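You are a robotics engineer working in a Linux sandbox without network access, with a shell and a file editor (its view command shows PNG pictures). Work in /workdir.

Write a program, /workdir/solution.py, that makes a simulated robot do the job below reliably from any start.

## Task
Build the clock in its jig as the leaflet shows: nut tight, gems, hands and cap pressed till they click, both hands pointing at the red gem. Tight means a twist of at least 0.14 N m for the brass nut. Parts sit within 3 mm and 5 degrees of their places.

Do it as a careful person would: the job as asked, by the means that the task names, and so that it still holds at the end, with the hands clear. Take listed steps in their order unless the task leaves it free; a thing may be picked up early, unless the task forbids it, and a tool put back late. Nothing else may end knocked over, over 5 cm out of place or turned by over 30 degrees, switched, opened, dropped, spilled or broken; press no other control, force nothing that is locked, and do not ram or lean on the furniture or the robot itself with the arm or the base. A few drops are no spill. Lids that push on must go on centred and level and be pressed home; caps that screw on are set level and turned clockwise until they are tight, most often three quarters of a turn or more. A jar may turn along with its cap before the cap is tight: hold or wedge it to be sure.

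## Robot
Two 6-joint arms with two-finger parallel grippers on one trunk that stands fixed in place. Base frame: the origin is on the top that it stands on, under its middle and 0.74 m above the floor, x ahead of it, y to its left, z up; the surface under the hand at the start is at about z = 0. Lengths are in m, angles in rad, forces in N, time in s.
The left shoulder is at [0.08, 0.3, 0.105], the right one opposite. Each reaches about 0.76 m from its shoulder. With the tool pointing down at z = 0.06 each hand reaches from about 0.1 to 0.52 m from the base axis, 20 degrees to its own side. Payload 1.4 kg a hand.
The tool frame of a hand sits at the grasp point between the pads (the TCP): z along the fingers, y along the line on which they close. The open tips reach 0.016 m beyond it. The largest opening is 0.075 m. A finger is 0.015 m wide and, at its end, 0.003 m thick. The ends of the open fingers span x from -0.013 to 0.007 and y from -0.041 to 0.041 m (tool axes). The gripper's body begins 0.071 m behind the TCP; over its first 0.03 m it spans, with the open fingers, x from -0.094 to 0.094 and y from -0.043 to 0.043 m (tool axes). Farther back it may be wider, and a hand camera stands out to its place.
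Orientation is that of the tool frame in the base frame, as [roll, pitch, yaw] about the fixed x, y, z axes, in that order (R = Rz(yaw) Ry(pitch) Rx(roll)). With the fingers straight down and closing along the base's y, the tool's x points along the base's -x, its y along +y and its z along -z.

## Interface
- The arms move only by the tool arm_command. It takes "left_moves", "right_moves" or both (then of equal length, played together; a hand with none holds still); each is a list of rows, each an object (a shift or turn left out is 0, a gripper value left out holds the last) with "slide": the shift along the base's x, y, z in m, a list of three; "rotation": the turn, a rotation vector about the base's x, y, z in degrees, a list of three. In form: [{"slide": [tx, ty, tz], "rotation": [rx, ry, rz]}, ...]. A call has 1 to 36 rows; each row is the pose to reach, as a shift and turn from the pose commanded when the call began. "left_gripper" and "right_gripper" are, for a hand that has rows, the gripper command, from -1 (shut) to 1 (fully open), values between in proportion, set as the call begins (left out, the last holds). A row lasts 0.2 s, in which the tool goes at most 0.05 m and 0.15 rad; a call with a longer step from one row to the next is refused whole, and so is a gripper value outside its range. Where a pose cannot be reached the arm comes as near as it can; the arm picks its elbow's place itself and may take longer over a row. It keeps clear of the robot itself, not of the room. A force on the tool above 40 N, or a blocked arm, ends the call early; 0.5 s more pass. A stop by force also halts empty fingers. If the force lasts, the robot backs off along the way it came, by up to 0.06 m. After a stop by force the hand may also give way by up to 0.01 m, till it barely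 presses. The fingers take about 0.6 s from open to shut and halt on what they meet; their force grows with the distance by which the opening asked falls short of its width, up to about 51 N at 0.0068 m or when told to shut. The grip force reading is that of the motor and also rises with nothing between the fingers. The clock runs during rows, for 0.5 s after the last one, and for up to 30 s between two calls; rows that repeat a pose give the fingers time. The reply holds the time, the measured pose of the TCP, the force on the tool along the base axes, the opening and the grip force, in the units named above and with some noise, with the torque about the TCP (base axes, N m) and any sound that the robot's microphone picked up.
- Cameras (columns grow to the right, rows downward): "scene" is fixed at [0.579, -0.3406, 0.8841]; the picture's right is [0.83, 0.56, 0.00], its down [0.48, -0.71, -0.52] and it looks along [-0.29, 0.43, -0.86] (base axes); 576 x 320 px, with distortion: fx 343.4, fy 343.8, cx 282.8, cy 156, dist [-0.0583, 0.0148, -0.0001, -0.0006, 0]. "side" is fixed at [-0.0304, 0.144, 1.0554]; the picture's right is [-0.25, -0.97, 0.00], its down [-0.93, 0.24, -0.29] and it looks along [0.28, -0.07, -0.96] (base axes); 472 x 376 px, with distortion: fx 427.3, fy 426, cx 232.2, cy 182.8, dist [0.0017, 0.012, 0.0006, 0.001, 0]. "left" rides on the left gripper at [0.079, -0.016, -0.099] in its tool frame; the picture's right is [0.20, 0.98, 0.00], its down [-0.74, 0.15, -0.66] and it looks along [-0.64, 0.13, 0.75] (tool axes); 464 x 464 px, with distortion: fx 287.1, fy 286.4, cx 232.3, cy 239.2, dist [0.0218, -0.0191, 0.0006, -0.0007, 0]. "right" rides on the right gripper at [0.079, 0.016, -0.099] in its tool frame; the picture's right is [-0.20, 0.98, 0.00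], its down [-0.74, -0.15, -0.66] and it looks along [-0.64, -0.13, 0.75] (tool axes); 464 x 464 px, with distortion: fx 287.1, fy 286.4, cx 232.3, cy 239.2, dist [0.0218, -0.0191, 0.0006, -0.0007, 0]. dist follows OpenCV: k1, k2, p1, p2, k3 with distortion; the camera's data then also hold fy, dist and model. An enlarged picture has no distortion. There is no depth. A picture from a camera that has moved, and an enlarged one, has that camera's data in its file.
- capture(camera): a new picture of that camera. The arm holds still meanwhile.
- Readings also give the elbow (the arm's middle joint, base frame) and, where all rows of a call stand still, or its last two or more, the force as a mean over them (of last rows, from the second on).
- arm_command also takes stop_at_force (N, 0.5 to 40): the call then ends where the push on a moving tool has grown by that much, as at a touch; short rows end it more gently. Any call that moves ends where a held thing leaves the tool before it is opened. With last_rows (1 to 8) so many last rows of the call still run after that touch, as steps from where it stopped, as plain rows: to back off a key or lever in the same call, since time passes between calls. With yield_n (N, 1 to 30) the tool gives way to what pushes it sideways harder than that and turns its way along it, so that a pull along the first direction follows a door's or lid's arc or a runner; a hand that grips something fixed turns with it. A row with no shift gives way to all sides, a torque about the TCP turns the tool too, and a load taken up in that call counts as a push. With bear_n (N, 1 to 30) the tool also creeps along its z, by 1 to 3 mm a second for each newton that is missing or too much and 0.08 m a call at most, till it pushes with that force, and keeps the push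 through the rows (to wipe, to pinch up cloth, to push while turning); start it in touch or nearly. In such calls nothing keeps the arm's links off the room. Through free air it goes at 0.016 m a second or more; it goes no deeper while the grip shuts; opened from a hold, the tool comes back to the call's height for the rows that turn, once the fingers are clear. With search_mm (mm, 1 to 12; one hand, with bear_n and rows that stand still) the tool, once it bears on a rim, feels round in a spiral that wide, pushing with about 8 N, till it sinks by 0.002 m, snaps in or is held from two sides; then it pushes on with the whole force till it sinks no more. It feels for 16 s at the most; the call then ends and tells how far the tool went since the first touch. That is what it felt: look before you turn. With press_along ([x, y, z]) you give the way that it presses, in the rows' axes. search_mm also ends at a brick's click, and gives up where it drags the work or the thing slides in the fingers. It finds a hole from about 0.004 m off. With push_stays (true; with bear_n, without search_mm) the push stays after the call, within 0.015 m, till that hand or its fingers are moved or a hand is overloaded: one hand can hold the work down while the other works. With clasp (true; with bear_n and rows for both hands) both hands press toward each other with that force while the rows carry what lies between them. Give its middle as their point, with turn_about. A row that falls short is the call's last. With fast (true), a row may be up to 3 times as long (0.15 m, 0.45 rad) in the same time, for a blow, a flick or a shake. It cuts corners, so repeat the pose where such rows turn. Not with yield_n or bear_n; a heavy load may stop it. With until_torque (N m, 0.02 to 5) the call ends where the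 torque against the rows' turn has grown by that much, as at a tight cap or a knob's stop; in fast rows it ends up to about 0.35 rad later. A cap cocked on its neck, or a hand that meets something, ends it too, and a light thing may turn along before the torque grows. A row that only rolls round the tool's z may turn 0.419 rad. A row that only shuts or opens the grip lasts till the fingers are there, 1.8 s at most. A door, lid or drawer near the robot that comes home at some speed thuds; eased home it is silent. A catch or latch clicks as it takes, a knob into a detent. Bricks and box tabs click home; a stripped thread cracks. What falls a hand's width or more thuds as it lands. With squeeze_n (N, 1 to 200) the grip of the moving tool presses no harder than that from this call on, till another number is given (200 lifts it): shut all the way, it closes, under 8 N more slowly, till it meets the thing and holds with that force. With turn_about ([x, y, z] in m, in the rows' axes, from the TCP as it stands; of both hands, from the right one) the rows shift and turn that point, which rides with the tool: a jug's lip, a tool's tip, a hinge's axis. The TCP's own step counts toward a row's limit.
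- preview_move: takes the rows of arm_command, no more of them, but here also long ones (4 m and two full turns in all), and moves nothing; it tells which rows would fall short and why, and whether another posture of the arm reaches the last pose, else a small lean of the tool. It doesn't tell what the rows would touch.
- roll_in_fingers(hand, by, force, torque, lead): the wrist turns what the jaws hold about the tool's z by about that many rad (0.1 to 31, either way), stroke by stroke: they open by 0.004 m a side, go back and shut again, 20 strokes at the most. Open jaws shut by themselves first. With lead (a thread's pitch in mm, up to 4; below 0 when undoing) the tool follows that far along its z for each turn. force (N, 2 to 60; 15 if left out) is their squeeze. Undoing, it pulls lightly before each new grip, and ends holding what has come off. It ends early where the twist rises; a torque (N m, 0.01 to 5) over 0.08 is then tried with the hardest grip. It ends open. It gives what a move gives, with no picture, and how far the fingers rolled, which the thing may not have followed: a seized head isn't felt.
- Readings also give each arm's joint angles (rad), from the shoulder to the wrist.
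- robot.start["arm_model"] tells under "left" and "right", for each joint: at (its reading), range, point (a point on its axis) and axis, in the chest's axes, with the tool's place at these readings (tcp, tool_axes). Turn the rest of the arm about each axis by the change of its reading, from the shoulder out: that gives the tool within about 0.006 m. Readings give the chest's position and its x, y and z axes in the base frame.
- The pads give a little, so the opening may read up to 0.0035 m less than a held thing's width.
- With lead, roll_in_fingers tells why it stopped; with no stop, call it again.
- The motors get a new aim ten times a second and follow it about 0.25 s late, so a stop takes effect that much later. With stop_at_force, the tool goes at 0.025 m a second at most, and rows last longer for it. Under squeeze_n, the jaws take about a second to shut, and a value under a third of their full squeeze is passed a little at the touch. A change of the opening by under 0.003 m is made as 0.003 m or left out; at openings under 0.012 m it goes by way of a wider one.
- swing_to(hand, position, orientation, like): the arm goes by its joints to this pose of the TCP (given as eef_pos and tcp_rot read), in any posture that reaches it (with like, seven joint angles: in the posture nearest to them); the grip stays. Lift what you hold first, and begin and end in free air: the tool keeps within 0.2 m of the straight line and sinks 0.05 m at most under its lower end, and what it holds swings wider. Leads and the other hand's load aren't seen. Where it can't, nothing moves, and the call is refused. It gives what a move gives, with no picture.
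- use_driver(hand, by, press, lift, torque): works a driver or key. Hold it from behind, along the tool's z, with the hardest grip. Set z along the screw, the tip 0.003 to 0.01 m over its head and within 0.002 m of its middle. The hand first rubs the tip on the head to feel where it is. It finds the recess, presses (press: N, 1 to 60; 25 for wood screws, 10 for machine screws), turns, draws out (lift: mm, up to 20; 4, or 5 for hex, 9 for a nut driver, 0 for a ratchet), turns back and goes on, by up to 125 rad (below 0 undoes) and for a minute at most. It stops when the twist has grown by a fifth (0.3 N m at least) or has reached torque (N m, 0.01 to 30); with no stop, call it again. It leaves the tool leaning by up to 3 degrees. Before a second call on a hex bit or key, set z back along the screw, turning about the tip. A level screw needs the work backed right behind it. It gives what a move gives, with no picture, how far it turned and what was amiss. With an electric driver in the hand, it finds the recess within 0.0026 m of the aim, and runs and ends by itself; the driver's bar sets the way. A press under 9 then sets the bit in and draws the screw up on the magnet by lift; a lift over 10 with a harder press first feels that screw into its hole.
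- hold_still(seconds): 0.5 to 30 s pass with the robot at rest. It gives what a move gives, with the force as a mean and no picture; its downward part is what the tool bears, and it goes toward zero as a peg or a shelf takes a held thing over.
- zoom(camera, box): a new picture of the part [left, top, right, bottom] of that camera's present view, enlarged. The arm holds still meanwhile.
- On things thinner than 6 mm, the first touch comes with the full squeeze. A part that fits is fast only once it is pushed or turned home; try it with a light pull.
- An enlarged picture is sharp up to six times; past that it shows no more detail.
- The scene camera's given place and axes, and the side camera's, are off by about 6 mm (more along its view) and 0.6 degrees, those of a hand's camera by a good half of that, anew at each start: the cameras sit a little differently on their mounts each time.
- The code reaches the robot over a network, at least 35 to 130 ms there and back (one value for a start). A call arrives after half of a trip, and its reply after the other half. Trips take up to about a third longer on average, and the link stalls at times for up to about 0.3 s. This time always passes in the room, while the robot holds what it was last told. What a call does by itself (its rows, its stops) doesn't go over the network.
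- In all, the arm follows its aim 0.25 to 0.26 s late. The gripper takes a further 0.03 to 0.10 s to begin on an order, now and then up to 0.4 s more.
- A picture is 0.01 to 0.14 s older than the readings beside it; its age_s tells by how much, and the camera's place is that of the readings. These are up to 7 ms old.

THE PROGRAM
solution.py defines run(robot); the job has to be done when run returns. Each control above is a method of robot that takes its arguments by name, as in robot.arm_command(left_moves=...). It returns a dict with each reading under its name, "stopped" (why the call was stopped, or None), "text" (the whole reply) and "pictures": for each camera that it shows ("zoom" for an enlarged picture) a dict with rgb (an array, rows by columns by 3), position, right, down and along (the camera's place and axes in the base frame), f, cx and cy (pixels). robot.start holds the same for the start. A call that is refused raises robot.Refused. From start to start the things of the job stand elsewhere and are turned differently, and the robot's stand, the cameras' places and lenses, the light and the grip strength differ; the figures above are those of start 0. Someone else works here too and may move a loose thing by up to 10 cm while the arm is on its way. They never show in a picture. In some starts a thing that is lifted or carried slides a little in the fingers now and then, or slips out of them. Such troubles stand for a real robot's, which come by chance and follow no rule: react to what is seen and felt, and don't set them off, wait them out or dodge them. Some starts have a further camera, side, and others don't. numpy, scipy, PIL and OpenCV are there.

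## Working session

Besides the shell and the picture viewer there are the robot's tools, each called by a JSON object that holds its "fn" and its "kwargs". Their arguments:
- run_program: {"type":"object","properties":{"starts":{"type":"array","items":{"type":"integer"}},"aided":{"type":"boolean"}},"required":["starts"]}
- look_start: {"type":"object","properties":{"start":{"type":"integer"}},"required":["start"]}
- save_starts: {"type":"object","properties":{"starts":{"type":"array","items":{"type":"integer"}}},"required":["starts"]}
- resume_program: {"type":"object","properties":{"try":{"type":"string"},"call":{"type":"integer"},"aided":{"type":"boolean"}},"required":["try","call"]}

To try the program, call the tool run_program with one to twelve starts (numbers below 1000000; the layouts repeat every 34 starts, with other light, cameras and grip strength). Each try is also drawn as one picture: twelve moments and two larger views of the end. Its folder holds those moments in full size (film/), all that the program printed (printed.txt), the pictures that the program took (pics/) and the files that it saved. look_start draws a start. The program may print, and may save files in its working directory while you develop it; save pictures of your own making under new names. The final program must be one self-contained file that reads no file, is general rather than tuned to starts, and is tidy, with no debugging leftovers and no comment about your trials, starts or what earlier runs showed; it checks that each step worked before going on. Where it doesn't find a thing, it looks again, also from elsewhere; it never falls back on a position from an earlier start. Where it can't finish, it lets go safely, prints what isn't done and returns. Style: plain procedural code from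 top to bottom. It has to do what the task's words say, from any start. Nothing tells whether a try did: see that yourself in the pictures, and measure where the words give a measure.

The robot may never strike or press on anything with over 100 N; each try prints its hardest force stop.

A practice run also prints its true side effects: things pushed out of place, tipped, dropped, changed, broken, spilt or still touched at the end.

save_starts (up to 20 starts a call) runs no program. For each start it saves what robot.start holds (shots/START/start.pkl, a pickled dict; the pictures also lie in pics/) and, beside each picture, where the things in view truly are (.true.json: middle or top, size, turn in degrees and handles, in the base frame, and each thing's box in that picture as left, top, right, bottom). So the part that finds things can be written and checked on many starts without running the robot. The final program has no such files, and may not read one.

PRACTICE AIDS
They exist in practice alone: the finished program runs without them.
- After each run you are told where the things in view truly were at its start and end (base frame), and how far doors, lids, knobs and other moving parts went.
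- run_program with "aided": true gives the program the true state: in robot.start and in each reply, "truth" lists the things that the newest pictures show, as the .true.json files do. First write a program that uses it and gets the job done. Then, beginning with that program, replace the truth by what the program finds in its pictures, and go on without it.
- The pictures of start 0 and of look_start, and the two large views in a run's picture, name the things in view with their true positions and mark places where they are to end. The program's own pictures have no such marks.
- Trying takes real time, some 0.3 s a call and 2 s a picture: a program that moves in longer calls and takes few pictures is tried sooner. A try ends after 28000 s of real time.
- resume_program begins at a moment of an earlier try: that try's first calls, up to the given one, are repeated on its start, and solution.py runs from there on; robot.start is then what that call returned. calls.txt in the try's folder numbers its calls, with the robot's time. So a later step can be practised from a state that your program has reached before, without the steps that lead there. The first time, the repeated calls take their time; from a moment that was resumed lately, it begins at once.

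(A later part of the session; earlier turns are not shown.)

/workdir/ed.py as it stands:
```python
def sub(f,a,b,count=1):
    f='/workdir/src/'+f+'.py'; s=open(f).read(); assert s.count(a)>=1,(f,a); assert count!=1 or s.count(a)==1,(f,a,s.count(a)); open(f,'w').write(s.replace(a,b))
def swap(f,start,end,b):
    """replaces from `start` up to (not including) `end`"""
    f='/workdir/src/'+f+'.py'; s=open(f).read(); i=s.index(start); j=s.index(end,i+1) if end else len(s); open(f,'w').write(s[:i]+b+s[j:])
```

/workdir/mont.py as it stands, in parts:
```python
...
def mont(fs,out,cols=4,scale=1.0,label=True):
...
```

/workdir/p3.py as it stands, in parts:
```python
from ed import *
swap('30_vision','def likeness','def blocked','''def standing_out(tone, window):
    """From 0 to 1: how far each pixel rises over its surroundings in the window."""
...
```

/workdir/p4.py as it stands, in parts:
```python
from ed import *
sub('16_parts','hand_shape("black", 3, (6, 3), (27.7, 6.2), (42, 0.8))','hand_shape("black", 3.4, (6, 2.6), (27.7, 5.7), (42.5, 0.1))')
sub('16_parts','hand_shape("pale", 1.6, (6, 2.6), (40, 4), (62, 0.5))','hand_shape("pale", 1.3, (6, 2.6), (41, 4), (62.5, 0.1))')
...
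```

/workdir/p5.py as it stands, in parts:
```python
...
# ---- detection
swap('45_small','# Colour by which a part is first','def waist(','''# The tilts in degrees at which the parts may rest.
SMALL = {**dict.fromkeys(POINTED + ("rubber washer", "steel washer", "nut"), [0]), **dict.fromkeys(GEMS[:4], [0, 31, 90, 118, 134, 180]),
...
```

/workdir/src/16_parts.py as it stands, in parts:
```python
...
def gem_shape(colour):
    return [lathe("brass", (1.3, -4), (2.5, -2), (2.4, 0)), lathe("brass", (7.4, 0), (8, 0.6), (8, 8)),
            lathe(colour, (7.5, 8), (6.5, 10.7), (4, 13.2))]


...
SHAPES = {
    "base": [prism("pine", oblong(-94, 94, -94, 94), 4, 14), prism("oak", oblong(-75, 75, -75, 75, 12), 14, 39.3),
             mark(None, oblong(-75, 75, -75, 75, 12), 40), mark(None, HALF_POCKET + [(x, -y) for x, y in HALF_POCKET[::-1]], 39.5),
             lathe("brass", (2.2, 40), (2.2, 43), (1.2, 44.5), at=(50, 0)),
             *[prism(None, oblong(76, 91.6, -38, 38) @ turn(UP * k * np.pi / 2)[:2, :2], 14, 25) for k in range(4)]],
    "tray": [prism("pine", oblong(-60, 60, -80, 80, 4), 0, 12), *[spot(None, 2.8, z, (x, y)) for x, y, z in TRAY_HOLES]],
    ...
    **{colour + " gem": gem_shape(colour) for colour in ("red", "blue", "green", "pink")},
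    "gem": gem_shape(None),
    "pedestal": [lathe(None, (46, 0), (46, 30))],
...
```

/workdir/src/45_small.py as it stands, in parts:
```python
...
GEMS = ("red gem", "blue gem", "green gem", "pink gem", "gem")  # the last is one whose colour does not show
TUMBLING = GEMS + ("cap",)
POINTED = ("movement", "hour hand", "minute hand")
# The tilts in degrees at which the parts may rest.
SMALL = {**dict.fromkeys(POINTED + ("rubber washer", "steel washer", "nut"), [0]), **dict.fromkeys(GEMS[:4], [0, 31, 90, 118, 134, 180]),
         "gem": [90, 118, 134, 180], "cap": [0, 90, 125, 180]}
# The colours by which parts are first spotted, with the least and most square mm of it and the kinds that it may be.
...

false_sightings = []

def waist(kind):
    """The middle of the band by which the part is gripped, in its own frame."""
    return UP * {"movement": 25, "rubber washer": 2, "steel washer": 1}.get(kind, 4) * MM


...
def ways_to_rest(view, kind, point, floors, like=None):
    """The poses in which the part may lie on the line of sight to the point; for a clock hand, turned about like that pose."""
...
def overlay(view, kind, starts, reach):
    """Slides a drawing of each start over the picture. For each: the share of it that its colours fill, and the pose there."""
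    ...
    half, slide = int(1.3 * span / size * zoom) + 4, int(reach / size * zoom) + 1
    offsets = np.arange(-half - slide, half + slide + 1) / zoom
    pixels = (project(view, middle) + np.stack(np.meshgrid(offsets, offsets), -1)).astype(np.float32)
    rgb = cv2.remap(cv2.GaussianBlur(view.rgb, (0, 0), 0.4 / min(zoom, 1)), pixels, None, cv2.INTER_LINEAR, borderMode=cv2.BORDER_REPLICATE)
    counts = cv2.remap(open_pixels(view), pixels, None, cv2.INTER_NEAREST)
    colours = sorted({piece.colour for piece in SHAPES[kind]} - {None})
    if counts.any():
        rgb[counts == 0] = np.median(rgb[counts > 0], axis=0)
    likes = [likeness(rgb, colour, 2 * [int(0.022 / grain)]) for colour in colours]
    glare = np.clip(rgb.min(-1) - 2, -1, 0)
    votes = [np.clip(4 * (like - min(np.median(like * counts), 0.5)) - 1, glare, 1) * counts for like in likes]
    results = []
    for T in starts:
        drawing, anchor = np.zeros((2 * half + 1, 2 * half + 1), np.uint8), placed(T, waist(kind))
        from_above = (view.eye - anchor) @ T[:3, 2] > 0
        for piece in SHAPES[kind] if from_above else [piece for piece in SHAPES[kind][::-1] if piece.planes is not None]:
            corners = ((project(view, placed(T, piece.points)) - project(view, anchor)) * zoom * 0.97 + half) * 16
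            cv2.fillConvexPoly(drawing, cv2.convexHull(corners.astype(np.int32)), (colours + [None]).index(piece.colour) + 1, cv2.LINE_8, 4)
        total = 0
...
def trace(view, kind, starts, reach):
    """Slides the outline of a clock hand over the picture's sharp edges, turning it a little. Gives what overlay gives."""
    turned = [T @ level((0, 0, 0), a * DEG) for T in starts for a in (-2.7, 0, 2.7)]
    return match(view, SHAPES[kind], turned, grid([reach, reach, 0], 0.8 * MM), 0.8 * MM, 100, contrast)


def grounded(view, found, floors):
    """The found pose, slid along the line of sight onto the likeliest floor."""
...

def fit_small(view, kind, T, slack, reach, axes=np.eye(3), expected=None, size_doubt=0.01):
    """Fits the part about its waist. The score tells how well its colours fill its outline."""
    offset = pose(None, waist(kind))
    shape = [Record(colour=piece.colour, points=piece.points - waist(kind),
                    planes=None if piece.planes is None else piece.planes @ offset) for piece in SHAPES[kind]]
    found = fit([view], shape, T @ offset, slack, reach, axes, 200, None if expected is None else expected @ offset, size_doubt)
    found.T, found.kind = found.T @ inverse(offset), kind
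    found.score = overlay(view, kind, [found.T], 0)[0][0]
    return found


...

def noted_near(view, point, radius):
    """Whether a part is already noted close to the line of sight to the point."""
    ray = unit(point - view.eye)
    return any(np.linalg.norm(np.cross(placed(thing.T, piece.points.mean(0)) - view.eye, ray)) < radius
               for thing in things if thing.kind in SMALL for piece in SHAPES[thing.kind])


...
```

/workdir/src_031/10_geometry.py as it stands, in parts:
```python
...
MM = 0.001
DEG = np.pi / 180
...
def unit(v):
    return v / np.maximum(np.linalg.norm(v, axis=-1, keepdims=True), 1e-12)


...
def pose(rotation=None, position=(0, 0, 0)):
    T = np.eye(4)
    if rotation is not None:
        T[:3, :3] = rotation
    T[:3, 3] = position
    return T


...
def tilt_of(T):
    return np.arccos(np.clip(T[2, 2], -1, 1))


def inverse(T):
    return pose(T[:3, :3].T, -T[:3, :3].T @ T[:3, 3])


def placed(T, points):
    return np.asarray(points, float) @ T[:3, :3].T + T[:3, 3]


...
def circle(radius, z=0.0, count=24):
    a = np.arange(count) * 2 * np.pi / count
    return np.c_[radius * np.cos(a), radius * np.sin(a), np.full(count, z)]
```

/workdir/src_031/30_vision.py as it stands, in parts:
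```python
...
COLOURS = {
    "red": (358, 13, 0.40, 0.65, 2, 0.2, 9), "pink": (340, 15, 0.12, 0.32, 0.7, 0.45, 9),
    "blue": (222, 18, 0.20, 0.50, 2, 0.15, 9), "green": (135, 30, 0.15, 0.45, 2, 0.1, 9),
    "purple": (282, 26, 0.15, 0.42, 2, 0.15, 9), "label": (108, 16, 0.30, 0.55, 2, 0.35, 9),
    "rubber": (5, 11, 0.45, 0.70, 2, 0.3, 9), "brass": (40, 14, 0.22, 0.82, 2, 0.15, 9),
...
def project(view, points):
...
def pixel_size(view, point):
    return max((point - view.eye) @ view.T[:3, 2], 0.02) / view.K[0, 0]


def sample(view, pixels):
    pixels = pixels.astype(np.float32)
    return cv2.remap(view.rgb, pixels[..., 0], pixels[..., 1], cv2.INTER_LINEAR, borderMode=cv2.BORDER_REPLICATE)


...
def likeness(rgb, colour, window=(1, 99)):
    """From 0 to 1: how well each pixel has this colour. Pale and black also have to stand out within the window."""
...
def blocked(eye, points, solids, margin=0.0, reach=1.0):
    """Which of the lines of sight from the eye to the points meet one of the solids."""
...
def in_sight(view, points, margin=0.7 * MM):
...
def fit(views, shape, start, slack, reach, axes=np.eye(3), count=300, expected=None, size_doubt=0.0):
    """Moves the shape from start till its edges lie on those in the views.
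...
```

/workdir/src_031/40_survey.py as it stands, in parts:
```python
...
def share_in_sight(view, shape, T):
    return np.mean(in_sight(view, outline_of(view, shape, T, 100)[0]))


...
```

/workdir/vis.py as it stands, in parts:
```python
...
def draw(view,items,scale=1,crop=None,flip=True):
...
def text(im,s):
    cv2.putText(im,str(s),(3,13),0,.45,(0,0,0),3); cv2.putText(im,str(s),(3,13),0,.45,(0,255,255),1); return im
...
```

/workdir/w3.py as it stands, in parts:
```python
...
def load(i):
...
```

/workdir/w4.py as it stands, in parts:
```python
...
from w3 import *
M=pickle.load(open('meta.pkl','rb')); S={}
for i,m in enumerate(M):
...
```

```bash
cd /workdir && rm -rf src_033 && cp -r src src_033 && cat ed.py && python3 - <<'EOF'
from ed import *
sub('30_vision','''    "red": (358, 13, 0.40, 0.65, 2, 0.2, 9), "pink": (340, 15, 0.12, 0.32, 0.7, 0.45, 9),
    "blue": (222, 18, 0.20, 0.50, 2, 0.15, 9), "green": (135, 30, 0.15, 0.45, 2, 0.1, 9),
    "purple": (282, 26, 0.15, 0.42, 2, 0.15, 9), "label"''','''    "red": (358, 18, 0.30, 0.60, 2, 0.15, 9), "pink": (345, 25, 0.12, 0.32, 0.8, 0.25, 9),
    "blue": (228, 32, 0.12, 0.42, 2, 0.12, 9), "green": (120, 52, 0.15, 0.42, 2, 0.1, 9),
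    "purple": (295, 40, 0.12, 0.38, 2, 0.12, 9), "jewel": (220, 156, 0.12, 0.40, 2, 0.12, 9), "label"''')
sub('16_parts','"gem": gem_shape(None)','"gem": gem_shape("jewel")')
sub('45_small','''    glare = np.clip(rgb.min(-1) - 2, -1, 0)
''','''    glare = np.clip(rgb.min(-1) / (np.median(rgb.max(-1)) + 0.01) - 2, -1, 0.4) if kind in TUMBLING else np.clip(rgb.min(-1) - 2, -1, 0)
''')
swap('45_small','def fit_small(','def noted_near(','''def fit_small(view, kind, T, slack, reach, axes=np.eye(3), expected=None, size_doubt=0.01, plain=False):
    """Fits the part about its waist; plain: to edges of any colour. The score tells how well its colours fill its outline."""
    offset = pose(None, waist(kind))
    shape = [Record(colour=None if plain else piece.colour, points=piece.points - waist(kind),
                    planes=None if piece.planes is None else piece.planes @ offset) for piece in SHAPES[kind]]
    found = fit([view], shape, T @ offset, slack, reach, axes, 200, None if expected is None else expected @ offset, size_doubt)
    found.T, found.kind = found.T @ inverse(offset), kind
    found.score = overlay(view, kind, [found.T], 0)[0][0]
    return found


def kind_by_dome(view, kind, T):
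    """What the gem or cap at T is by the colour of its dome, or "gem" where too little of that shows."""
    dome = SHAPES[kind][-1].points
    dome = np.concatenate([dome.mean(0) + (dome - dome.mean(0)) * [share, share, 1] for share in (1, 0.93)]) + [0, 0, 0.4 * MM]
    points = placed(T, dome[~blocked(placed(inverse(T), view.eye), dome, SHAPES[kind][:-1], 0.5 * MM)])
    points = points[in_sight(view, points)]
    rgb = sample(view, project(view, points)[None]) if len(points) else np.ones((1, 1, 3))
    rgb = rgb[likeness(rgb, "jewel") > 0.6]
    if len(rgb) < 8:
        return "gem"
    tint = np.median(rgb / rgb.max(1, keepdims=True), axis=0)
    return min(DOMES, key=lambda kind: np.linalg.norm(tint - DOMES[kind]))


def locate(view, kind, starts, reach, floors):
    """The best fit of a resting part that lies within reach of one of these poses, or None. sunk: how far under its floor it seems."""
    sharp = pixel_size(view, starts[0][:3, 3]) < 0.35 * MM
    shiny = sharp and kind in TUMBLING
    ranked = trace(view, kind, starts, reach) if sharp and "hand" in kind else overlay(view, kind, starts, reach)
    if ranked[0][0] < (-0.7 if shiny else 0.12):
        return None
    tilt = 4 * DEG if sharp and kind not in POINTED else 0.5 * DEG
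    slack = [tilt, tilt, 10 * DEG] + [4 * MM if sharp else 1 * MM] * 3
    rivals = list({round(tilt_of(T), 2): T for _, T in ranked[::-1]}.items())
    rivals = [T for score, T in ranked if any(T is best for _, best in rivals) and score > ranked[0][0] - 0.3] if shiny else []
    found = max((fit_small(view, kind, T, slack, (2.2 if kind in POINTED else 1.5) * MM, size_doubt=0.005, plain=shiny)
                 for T in [T for _, T in ranked[:3 if sharp else 1]] + rivals[1:4]), key=lambda found: found.quality + found.score)
    resting = grounded(view, found, floors)
    slack = [0.3 * tilt, 0.3 * tilt, 10 * DEG, 8 * MM, 8 * MM, (2.5 if sharp else 1) * MM]
    found = fit_small(view, kind, found.T if sharp else resting, slack, 1.2 * MM, expected=resting, size_doubt=0.01 if sharp else 0.025, plain=shiny)
    found.sunk = (resting - found.T)[2] @ [*waist(kind), 1]
    found.share = share_in_sight(view, SHAPES[kind], found.T)
    found.dome = kind_by_dome(view, kind, found.T) if kind in TUMBLING else kind
    return found


def examine(view, kind, T, reach, floors):
    return [locate(view, k, ways_to_rest(view, k, placed(T, waist(kind)), floors, T), reach, floors) for k in ("gem", "cap")]


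''')
sub('45_small','false_sightings = []','''# The red, green and blue of the domes, as shares of the strongest.
DOMES = {"red gem": (1, 0.25, 0.25), "blue gem": (0.38, 0.52, 1), "green gem": (0.43, 1, 0.5), "pink gem": (1, 0.51, 0.66), "cap": (0.88, 0.53, 1)}

false_sightings = []''')
import pickle
M=pickle.load(open('meta.pkl','rb'))
ids=[i for i,m in enumerate(M) if (m['failed'] and (m['run'][:3]!='032' or i%2)) or (not m['failed'] and (i%4==0 or m['kind'] in('cap','gem') or m['logged'][4]>60 and i%2==0))]
print(len(ids)); pickle.dump(ids,open('ids.pkl','wb'))
EOF
time python3 w3.py res1.pkl "pickle.load(open('ids.pkl','rb'))"
```

```text
def sub(f,a,b,count=1):
    f='/workdir/src/'+f+'.py'; s=open(f).read(); assert s.count(a)>=1,(f,a); assert count!=1 or s.count(a)==1,(f,a,s.count(a)); open(f,'w').write(s.replace(a,b))
def swap(f,start,end,b):
    """replaces from `start` up to (not including) `end`"""
    f='/workdir/src/'+f+'.py'; s=open(f).read(); i=s.index(start); j=s.index(end,i+1) if end else len(s); open(f,'w').write(s[:i]+b+s[j:])
543
543 0 none; mean time 0.6133003129484904
real	2m49.659s
user	5m29.253s
sys	0m0.601s
```

```bash
cd /workdir && cat > w6.py <<'EOF'
# w6.py res "condition on m,f,g,c" [size] : montage
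from w3 import *
M=pickle.load(open('meta.pkl','rb')); res=pickle.load(open(sys.argv[1],'rb')); sz=int(sys.argv[3]) if len(sys.argv)>3 else 150; ims=[]; rows=[]
def best(fs):
    fs=[f for f in (fs if isinstance(fs,list) else [fs]) if f]
    return max(fs,key=lambda f:f.quality+0.5*f.score) if fs else None
for i,fs,_ in res:
    m=M[i]; f=best(fs); L=m['logged']
    if eval(sys.argv[2]): rows.append((f.quality+0.3*f.score if f else 0,i,f))
print(len(rows))
for _,i,f in sorted(rows,key=lambda r:r[:2])[:int(sys.argv[4]) if len(sys.argv)>4 else 80]:
    o,v,floors,p,reach=load(i)
    im=draw(v,[(SHAPES[f.kind],f.T)] if f else [],crop=sz if f else None); im=cv2.resize(im,(sz,sz),interpolation=cv2.INTER_AREA)
    text(im,f"{i} {o['kind'][:2]} "+(f"{getattr(f,'dome',f.kind)[:2]} t{tilt_of(f.T)/DEG:.0f}" if f else '')+(f"/{o['logged'][4]:.0f}" if o['logged'] else ''))
    if f: text(im[sz-18:],f"{f.kind[:1]} q{f.quality:.2f} s{f.score:.2f}")
    ims.append(im)
mont(ims,'v/a.png',1560//sz)
EOF
python3 w6.py res1.pkl "m['failed'] and f and f.quality+0.3*f.score>0.3" 130 96
```

```text
120
```

View /workdir/v/a.png

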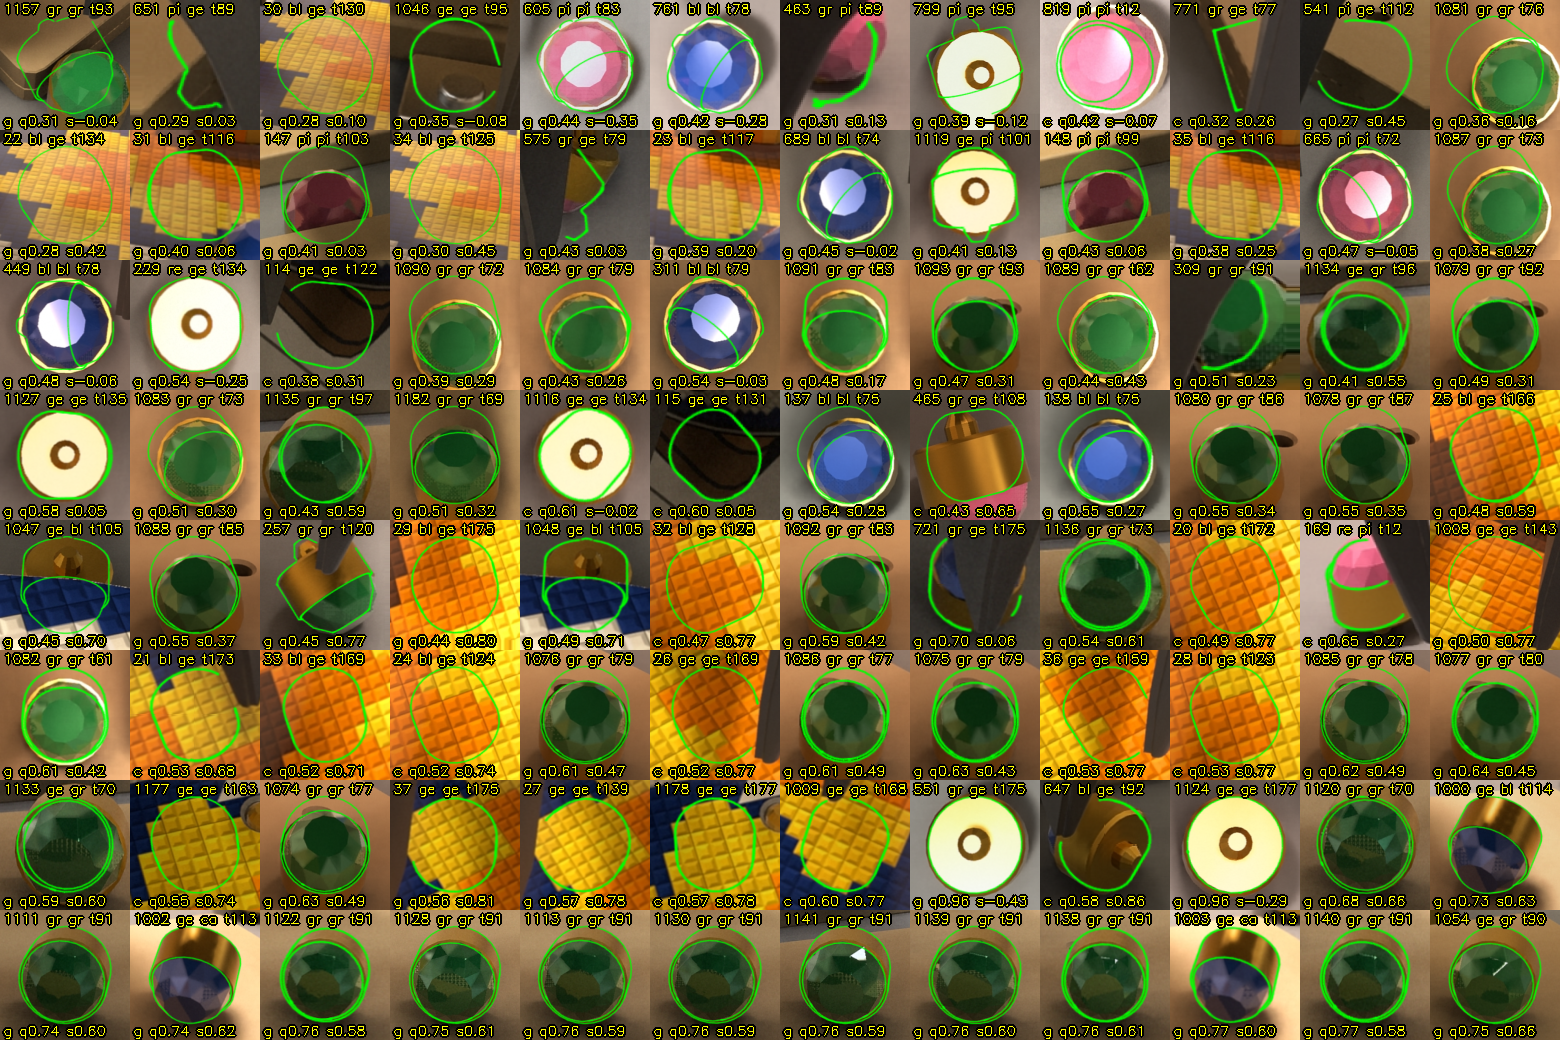

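```bash
cd /workdir && cat > w7.py <<'EOF'
from w3 import *
for i in eval(sys.argv[1]):
    o,v,floors,p,reach=load(i); st=ways_to_rest(v,'gem',p,floors); r=overlay(v,'gem',st,reach)
    print(i,[(t['name'][:4],t['tilt']) for t in o['truth']][:0],[(round(float(s),2),round(tilt_of(T)/DEG),round(np.arccos(unit(v.eye-T[:3,3])@T[:3,2])/DEG)) for s,T in r[:4]])
    ax=sorted(r,key=lambda e:-abs(unit(v.eye-e[1][:3,3])@e[1][:3,2]))[:3]
    print('   axial',[(round(float(s),2),round(tilt_of(T)/DEG),round(np.arccos(unit(v.eye-T[:3,3])@T[:3,2])/DEG)) for s,T in ax],[ (round(f.quality,2),round(float(f.score),2)) for f in [fit_small(v,'gem',T,[4*DEG]*3+[4*MM]*3,1.5*MM,plain=True) for s,T in ax]])
EOF
python3 w7.py "[137,605,761,1081,1076,1079,229,449]"
```

```text
137 [] [(0.15, 90, 51), (0.13, 90, 54), (0.11, 90, 54), (0.03, 90, 60)]
   axial [(-0.66, 134, 173), (-0.66, 134, 170), (-0.68, 134, 160)] [(0.09, -0.57), (0.08, -0.57), (0.07, -0.61)]
605 [] [(-0.38, 90, 70), (-0.38, 90, 69), (-0.39, 90, 78), (-0.39, 90, 73)]
   axial [(-0.76, 180, 158), (-0.77, 134, 154), (-0.77, 134, 154)] [(0.16, -0.67), (0.15, -0.62), (0.17, -0.67)]
761 [] [(-0.35, 90, 81), (-0.35, 90, 81), (-0.35, 90, 80), (-0.36, 90, 82)]
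   axial [(-0.47, 180, 165), (-0.5, 134, 148), (-0.5, 134, 147)] [(0.1, -0.43), (0.09, -0.44), (0.09, -0.43)]
1081 [] [(0.13, 90, 57), (0.12, 90, 55), (0.11, 90, 62), (0.08, 90, 70)]
   axial [(-0.3, 134, 168), (-0.29, 134, 167), (-0.3, 134, 157)] [(0.1, -0.37), (0.16, -0.71), (0.17, -0.69)]
1076 [] [(0.41, 90, 31), (0.4, 90, 31), (0.35, 90, 40), (0.3, 90, 39)]
   axial [(-0.21, 118, 170), (-0.24, 134, 169), (-0.21, 118, 167)] [(0.27, -0.4), (0.21, -0.43), (0.26, -0.39)]
1079 [] [(0.31, 90, 30), (0.31, 90, 32), (0.27, 90, 38), (0.22, 90, 42)]
   axial [(-0.15, 118, 174), (-0.19, 118, 163), (-0.17, 118, 159)] [(0.2, -0.04), (0.22, -0.04), (0.23, -0.08)]
229 [] [(-0.12, 118, 114), (-0.12, 118, 112), (-0.12, 118, 116), (-0.13, 118, 119)]
   axial [(-0.17, 180, 173), (-0.21, 134, 139), (-0.21, 134, 139)] [(0.21, -0.38), (0.19, -0.39), (0.1, -0.37)]
449 [] [(-0.19, 90, 82), (-0.2, 90, 82), (-0.2, 90, 83), (-0.22, 90, 83)]
   axial [(-0.34, 180, 171), (-0.37, 134, 142), (-0.38, 134, 142)] [(0.09, -0.31), (0.1, -0.33), (0.1, -0.36)]
```

```bash
cd /workdir && python3 - <<'EOF'
from ed import *
sub('45_small','''**dict.fromkeys(GEMS[:4], [0, 31, 90, 118, 134, 180]),
         "gem": [90, 118, 134, 180], "cap": [0, 90, 125, 180]}''','''**dict.fromkeys(GEMS, [0, 31, 90, 118, 134, 180]),
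         "cap": [0, 90, 125, 180]}''')
sub('45_small','''    glare = np.clip(rgb.min(-1) / (np.median(rgb.max(-1)) + 0.01) - 2, -1, 0.4) if kind in TUMBLING else np.clip(rgb.min(-1) - 2, -1, 0)
''','''    glare = np.clip(rgb.min(-1) - 2, -1, 0)
    if kind in TUMBLING:
        glare = 1.5 * likeness(rgb, "pale", window) * np.clip(4 * rgb.mean(-1) - 4.4, 0, 1) - 1
''')
sub('45_small','''    likes = [likeness(rgb, colour, 2 * [int(0.022 / grain)]) for colour in colours]
''','''    window = 2 * [int(0.022 / grain)]
    likes = [likeness(rgb, colour, window) for colour in colours]
''')
EOF
time python3 w3.py res1.pkl "pickle.load(open('ids.pkl','rb'))"; python3 w6.py res1.pkl "f and f.quality+0.3*f.score>0.42" 130 96
```

```text
543 0 none; mean time 0.6942143194363701
460
real	3m11.052s
user	6m12.020s
sys	0m0.387s
```

View /workdir/v/a.png

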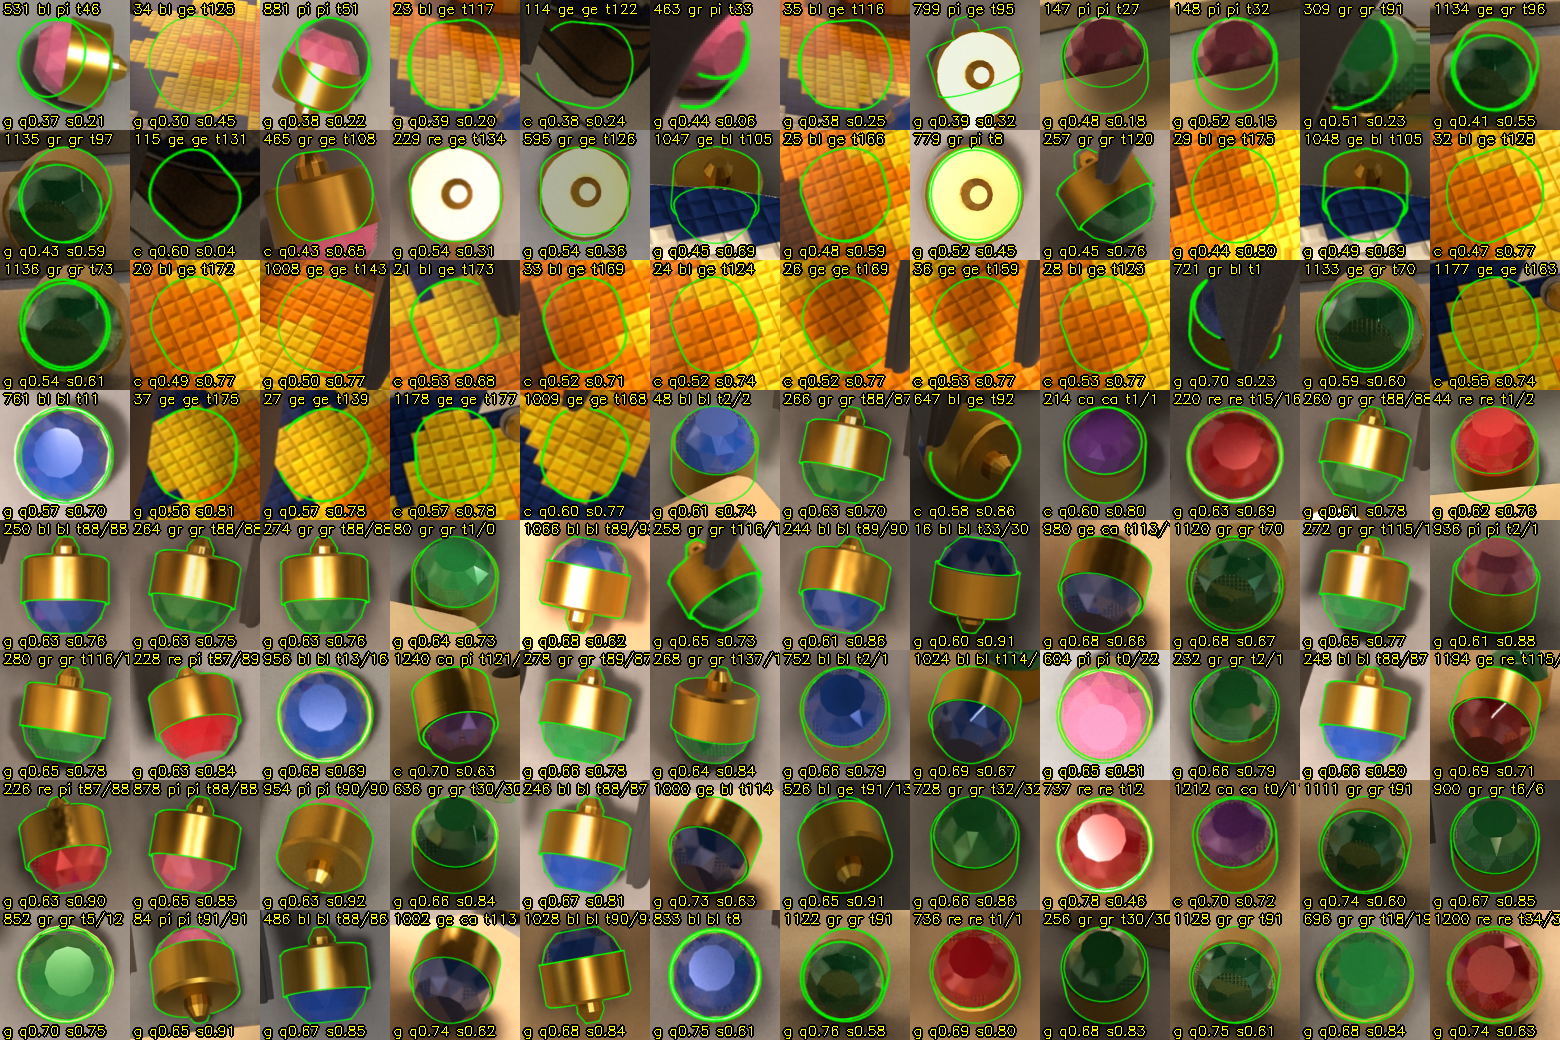

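```bash
cd /workdir && python3 - <<'EOF'
from ed import *
swap('45_small','def kind_by_dome(','def examine(','''def kind_by_dome(view, kind, T):
    """The kind of the gem at T by the colour of its dome, or "gem" where too little of that shows."""
    dome = np.concatenate([circle(r * MM, z * MM) for r, z in ((7.1, 9.6), (6.2, 11.4), (4.6, 13), (2, 13.4))])
    points = placed(T, dome[~blocked(placed(inverse(T), view.eye), dome, SHAPES["gem"], -0.05 * MM)])
    points = points[in_sight(view, points)]
    rgb = sample(view, project(view, points)[None]) if len(points) else np.ones((1, 1, 3))
    rgb = rgb[likeness(rgb, "jewel") > 0.6]
    global TINT
    TINT = None
    if len(rgb) < max(5, 0.3 * len(points)):
        return "gem"
    tint = np.median(rgb / rgb.max(1, keepdims=True), axis=0)
    TINT = (*tint, len(rgb), np.median(rgb.max(1)))
    return min(DOMES, key=lambda kind: np.linalg.norm(tint - DOMES[kind]))


def locate(view, kind, starts, reach, floors):
    """The best fit of a resting part that lies within reach of one of these poses, or None. sunk: how far under its floor it seems."""
    sharp = pixel_size(view, starts[0][:3, 3]) < 0.35 * MM
    shiny = sharp and kind in TUMBLING
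    ranked = trace(view, kind, starts, reach) if sharp and "hand" in kind else overlay(view, kind, starts, reach)
    if ranked[0][0] < (-0.5 if shiny else 0.12):
        return None
    tilt = 4 * DEG if sharp and kind not in POINTED else 0.5 * DEG
    tries = [(T, tilt, 0.0) for _, T in ranked[:3 if sharp else 1]]
    if shiny:
        by_tilt = {round(tilt_of(T), 2): T for score, T in ranked[::-1] if score > ranked[0][0] - 0.5}
        tries = [(T, 0.4 * DEG, 0.0) for T in [ranked[1][1], *by_tilt.values()]] + [(ranked[0][1], 6 * DEG, 0.15)]
    fits = [(fit_small(view, kind, T, [free, free, 10 * DEG] + [4 * MM if sharp else 1 * MM] * 3, (2.2 if kind in POINTED else 1.5) * MM,
                       size_doubt=0.005, plain=shiny), handicap) for T, free, handicap in tries]
    found = max(fits, key=lambda entry: entry[0].quality + 0.6 * entry[0].score - entry[1])[0]
    resting = grounded(view, found, floors)
    slack = [0.4 * DEG if shiny else 0.3 * tilt] * 2 + [10 * DEG, 8 * MM, 8 * MM, (2.5 if sharp else 1) * MM]
    found = fit_small(view, kind, found.T if sharp else resting, slack, 1.2 * MM, expected=resting, size_doubt=0.01 if sharp else 0.025, plain=shiny)
    found.sunk = (resting - found.T)[2] @ [*waist(kind), 1]
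    found.share = share_in_sight(view, SHAPES[kind], found.T)
    found.dome = kind_by_dome(view, kind, found.T) if kind in GEMS else kind
    found.tint = TINT if kind in GEMS else None
    return found


''')
sub('45_small',', "cap": (0.88, 0.53, 1)}','}')
EOF
time python3 w3.py res1.pkl "pickle.load(open('ids.pkl','rb'))"; python3 w6.py res1.pkl "f and f.quality>0.45 and (min(abs(tilt_of(f.T)/DEG-np.array(SMALL[f.kind])))>6 or L and abs(L[4]-tilt_of(f.T)/DEG)>10 or (f.dome!=m['kind'] and m['kind']!='gem'))" 130 96
```

```text
543 0 none; mean time 0.7172435888708406
87
real	3m17.975s
user	6m24.515s
sys	0m0.468s
```

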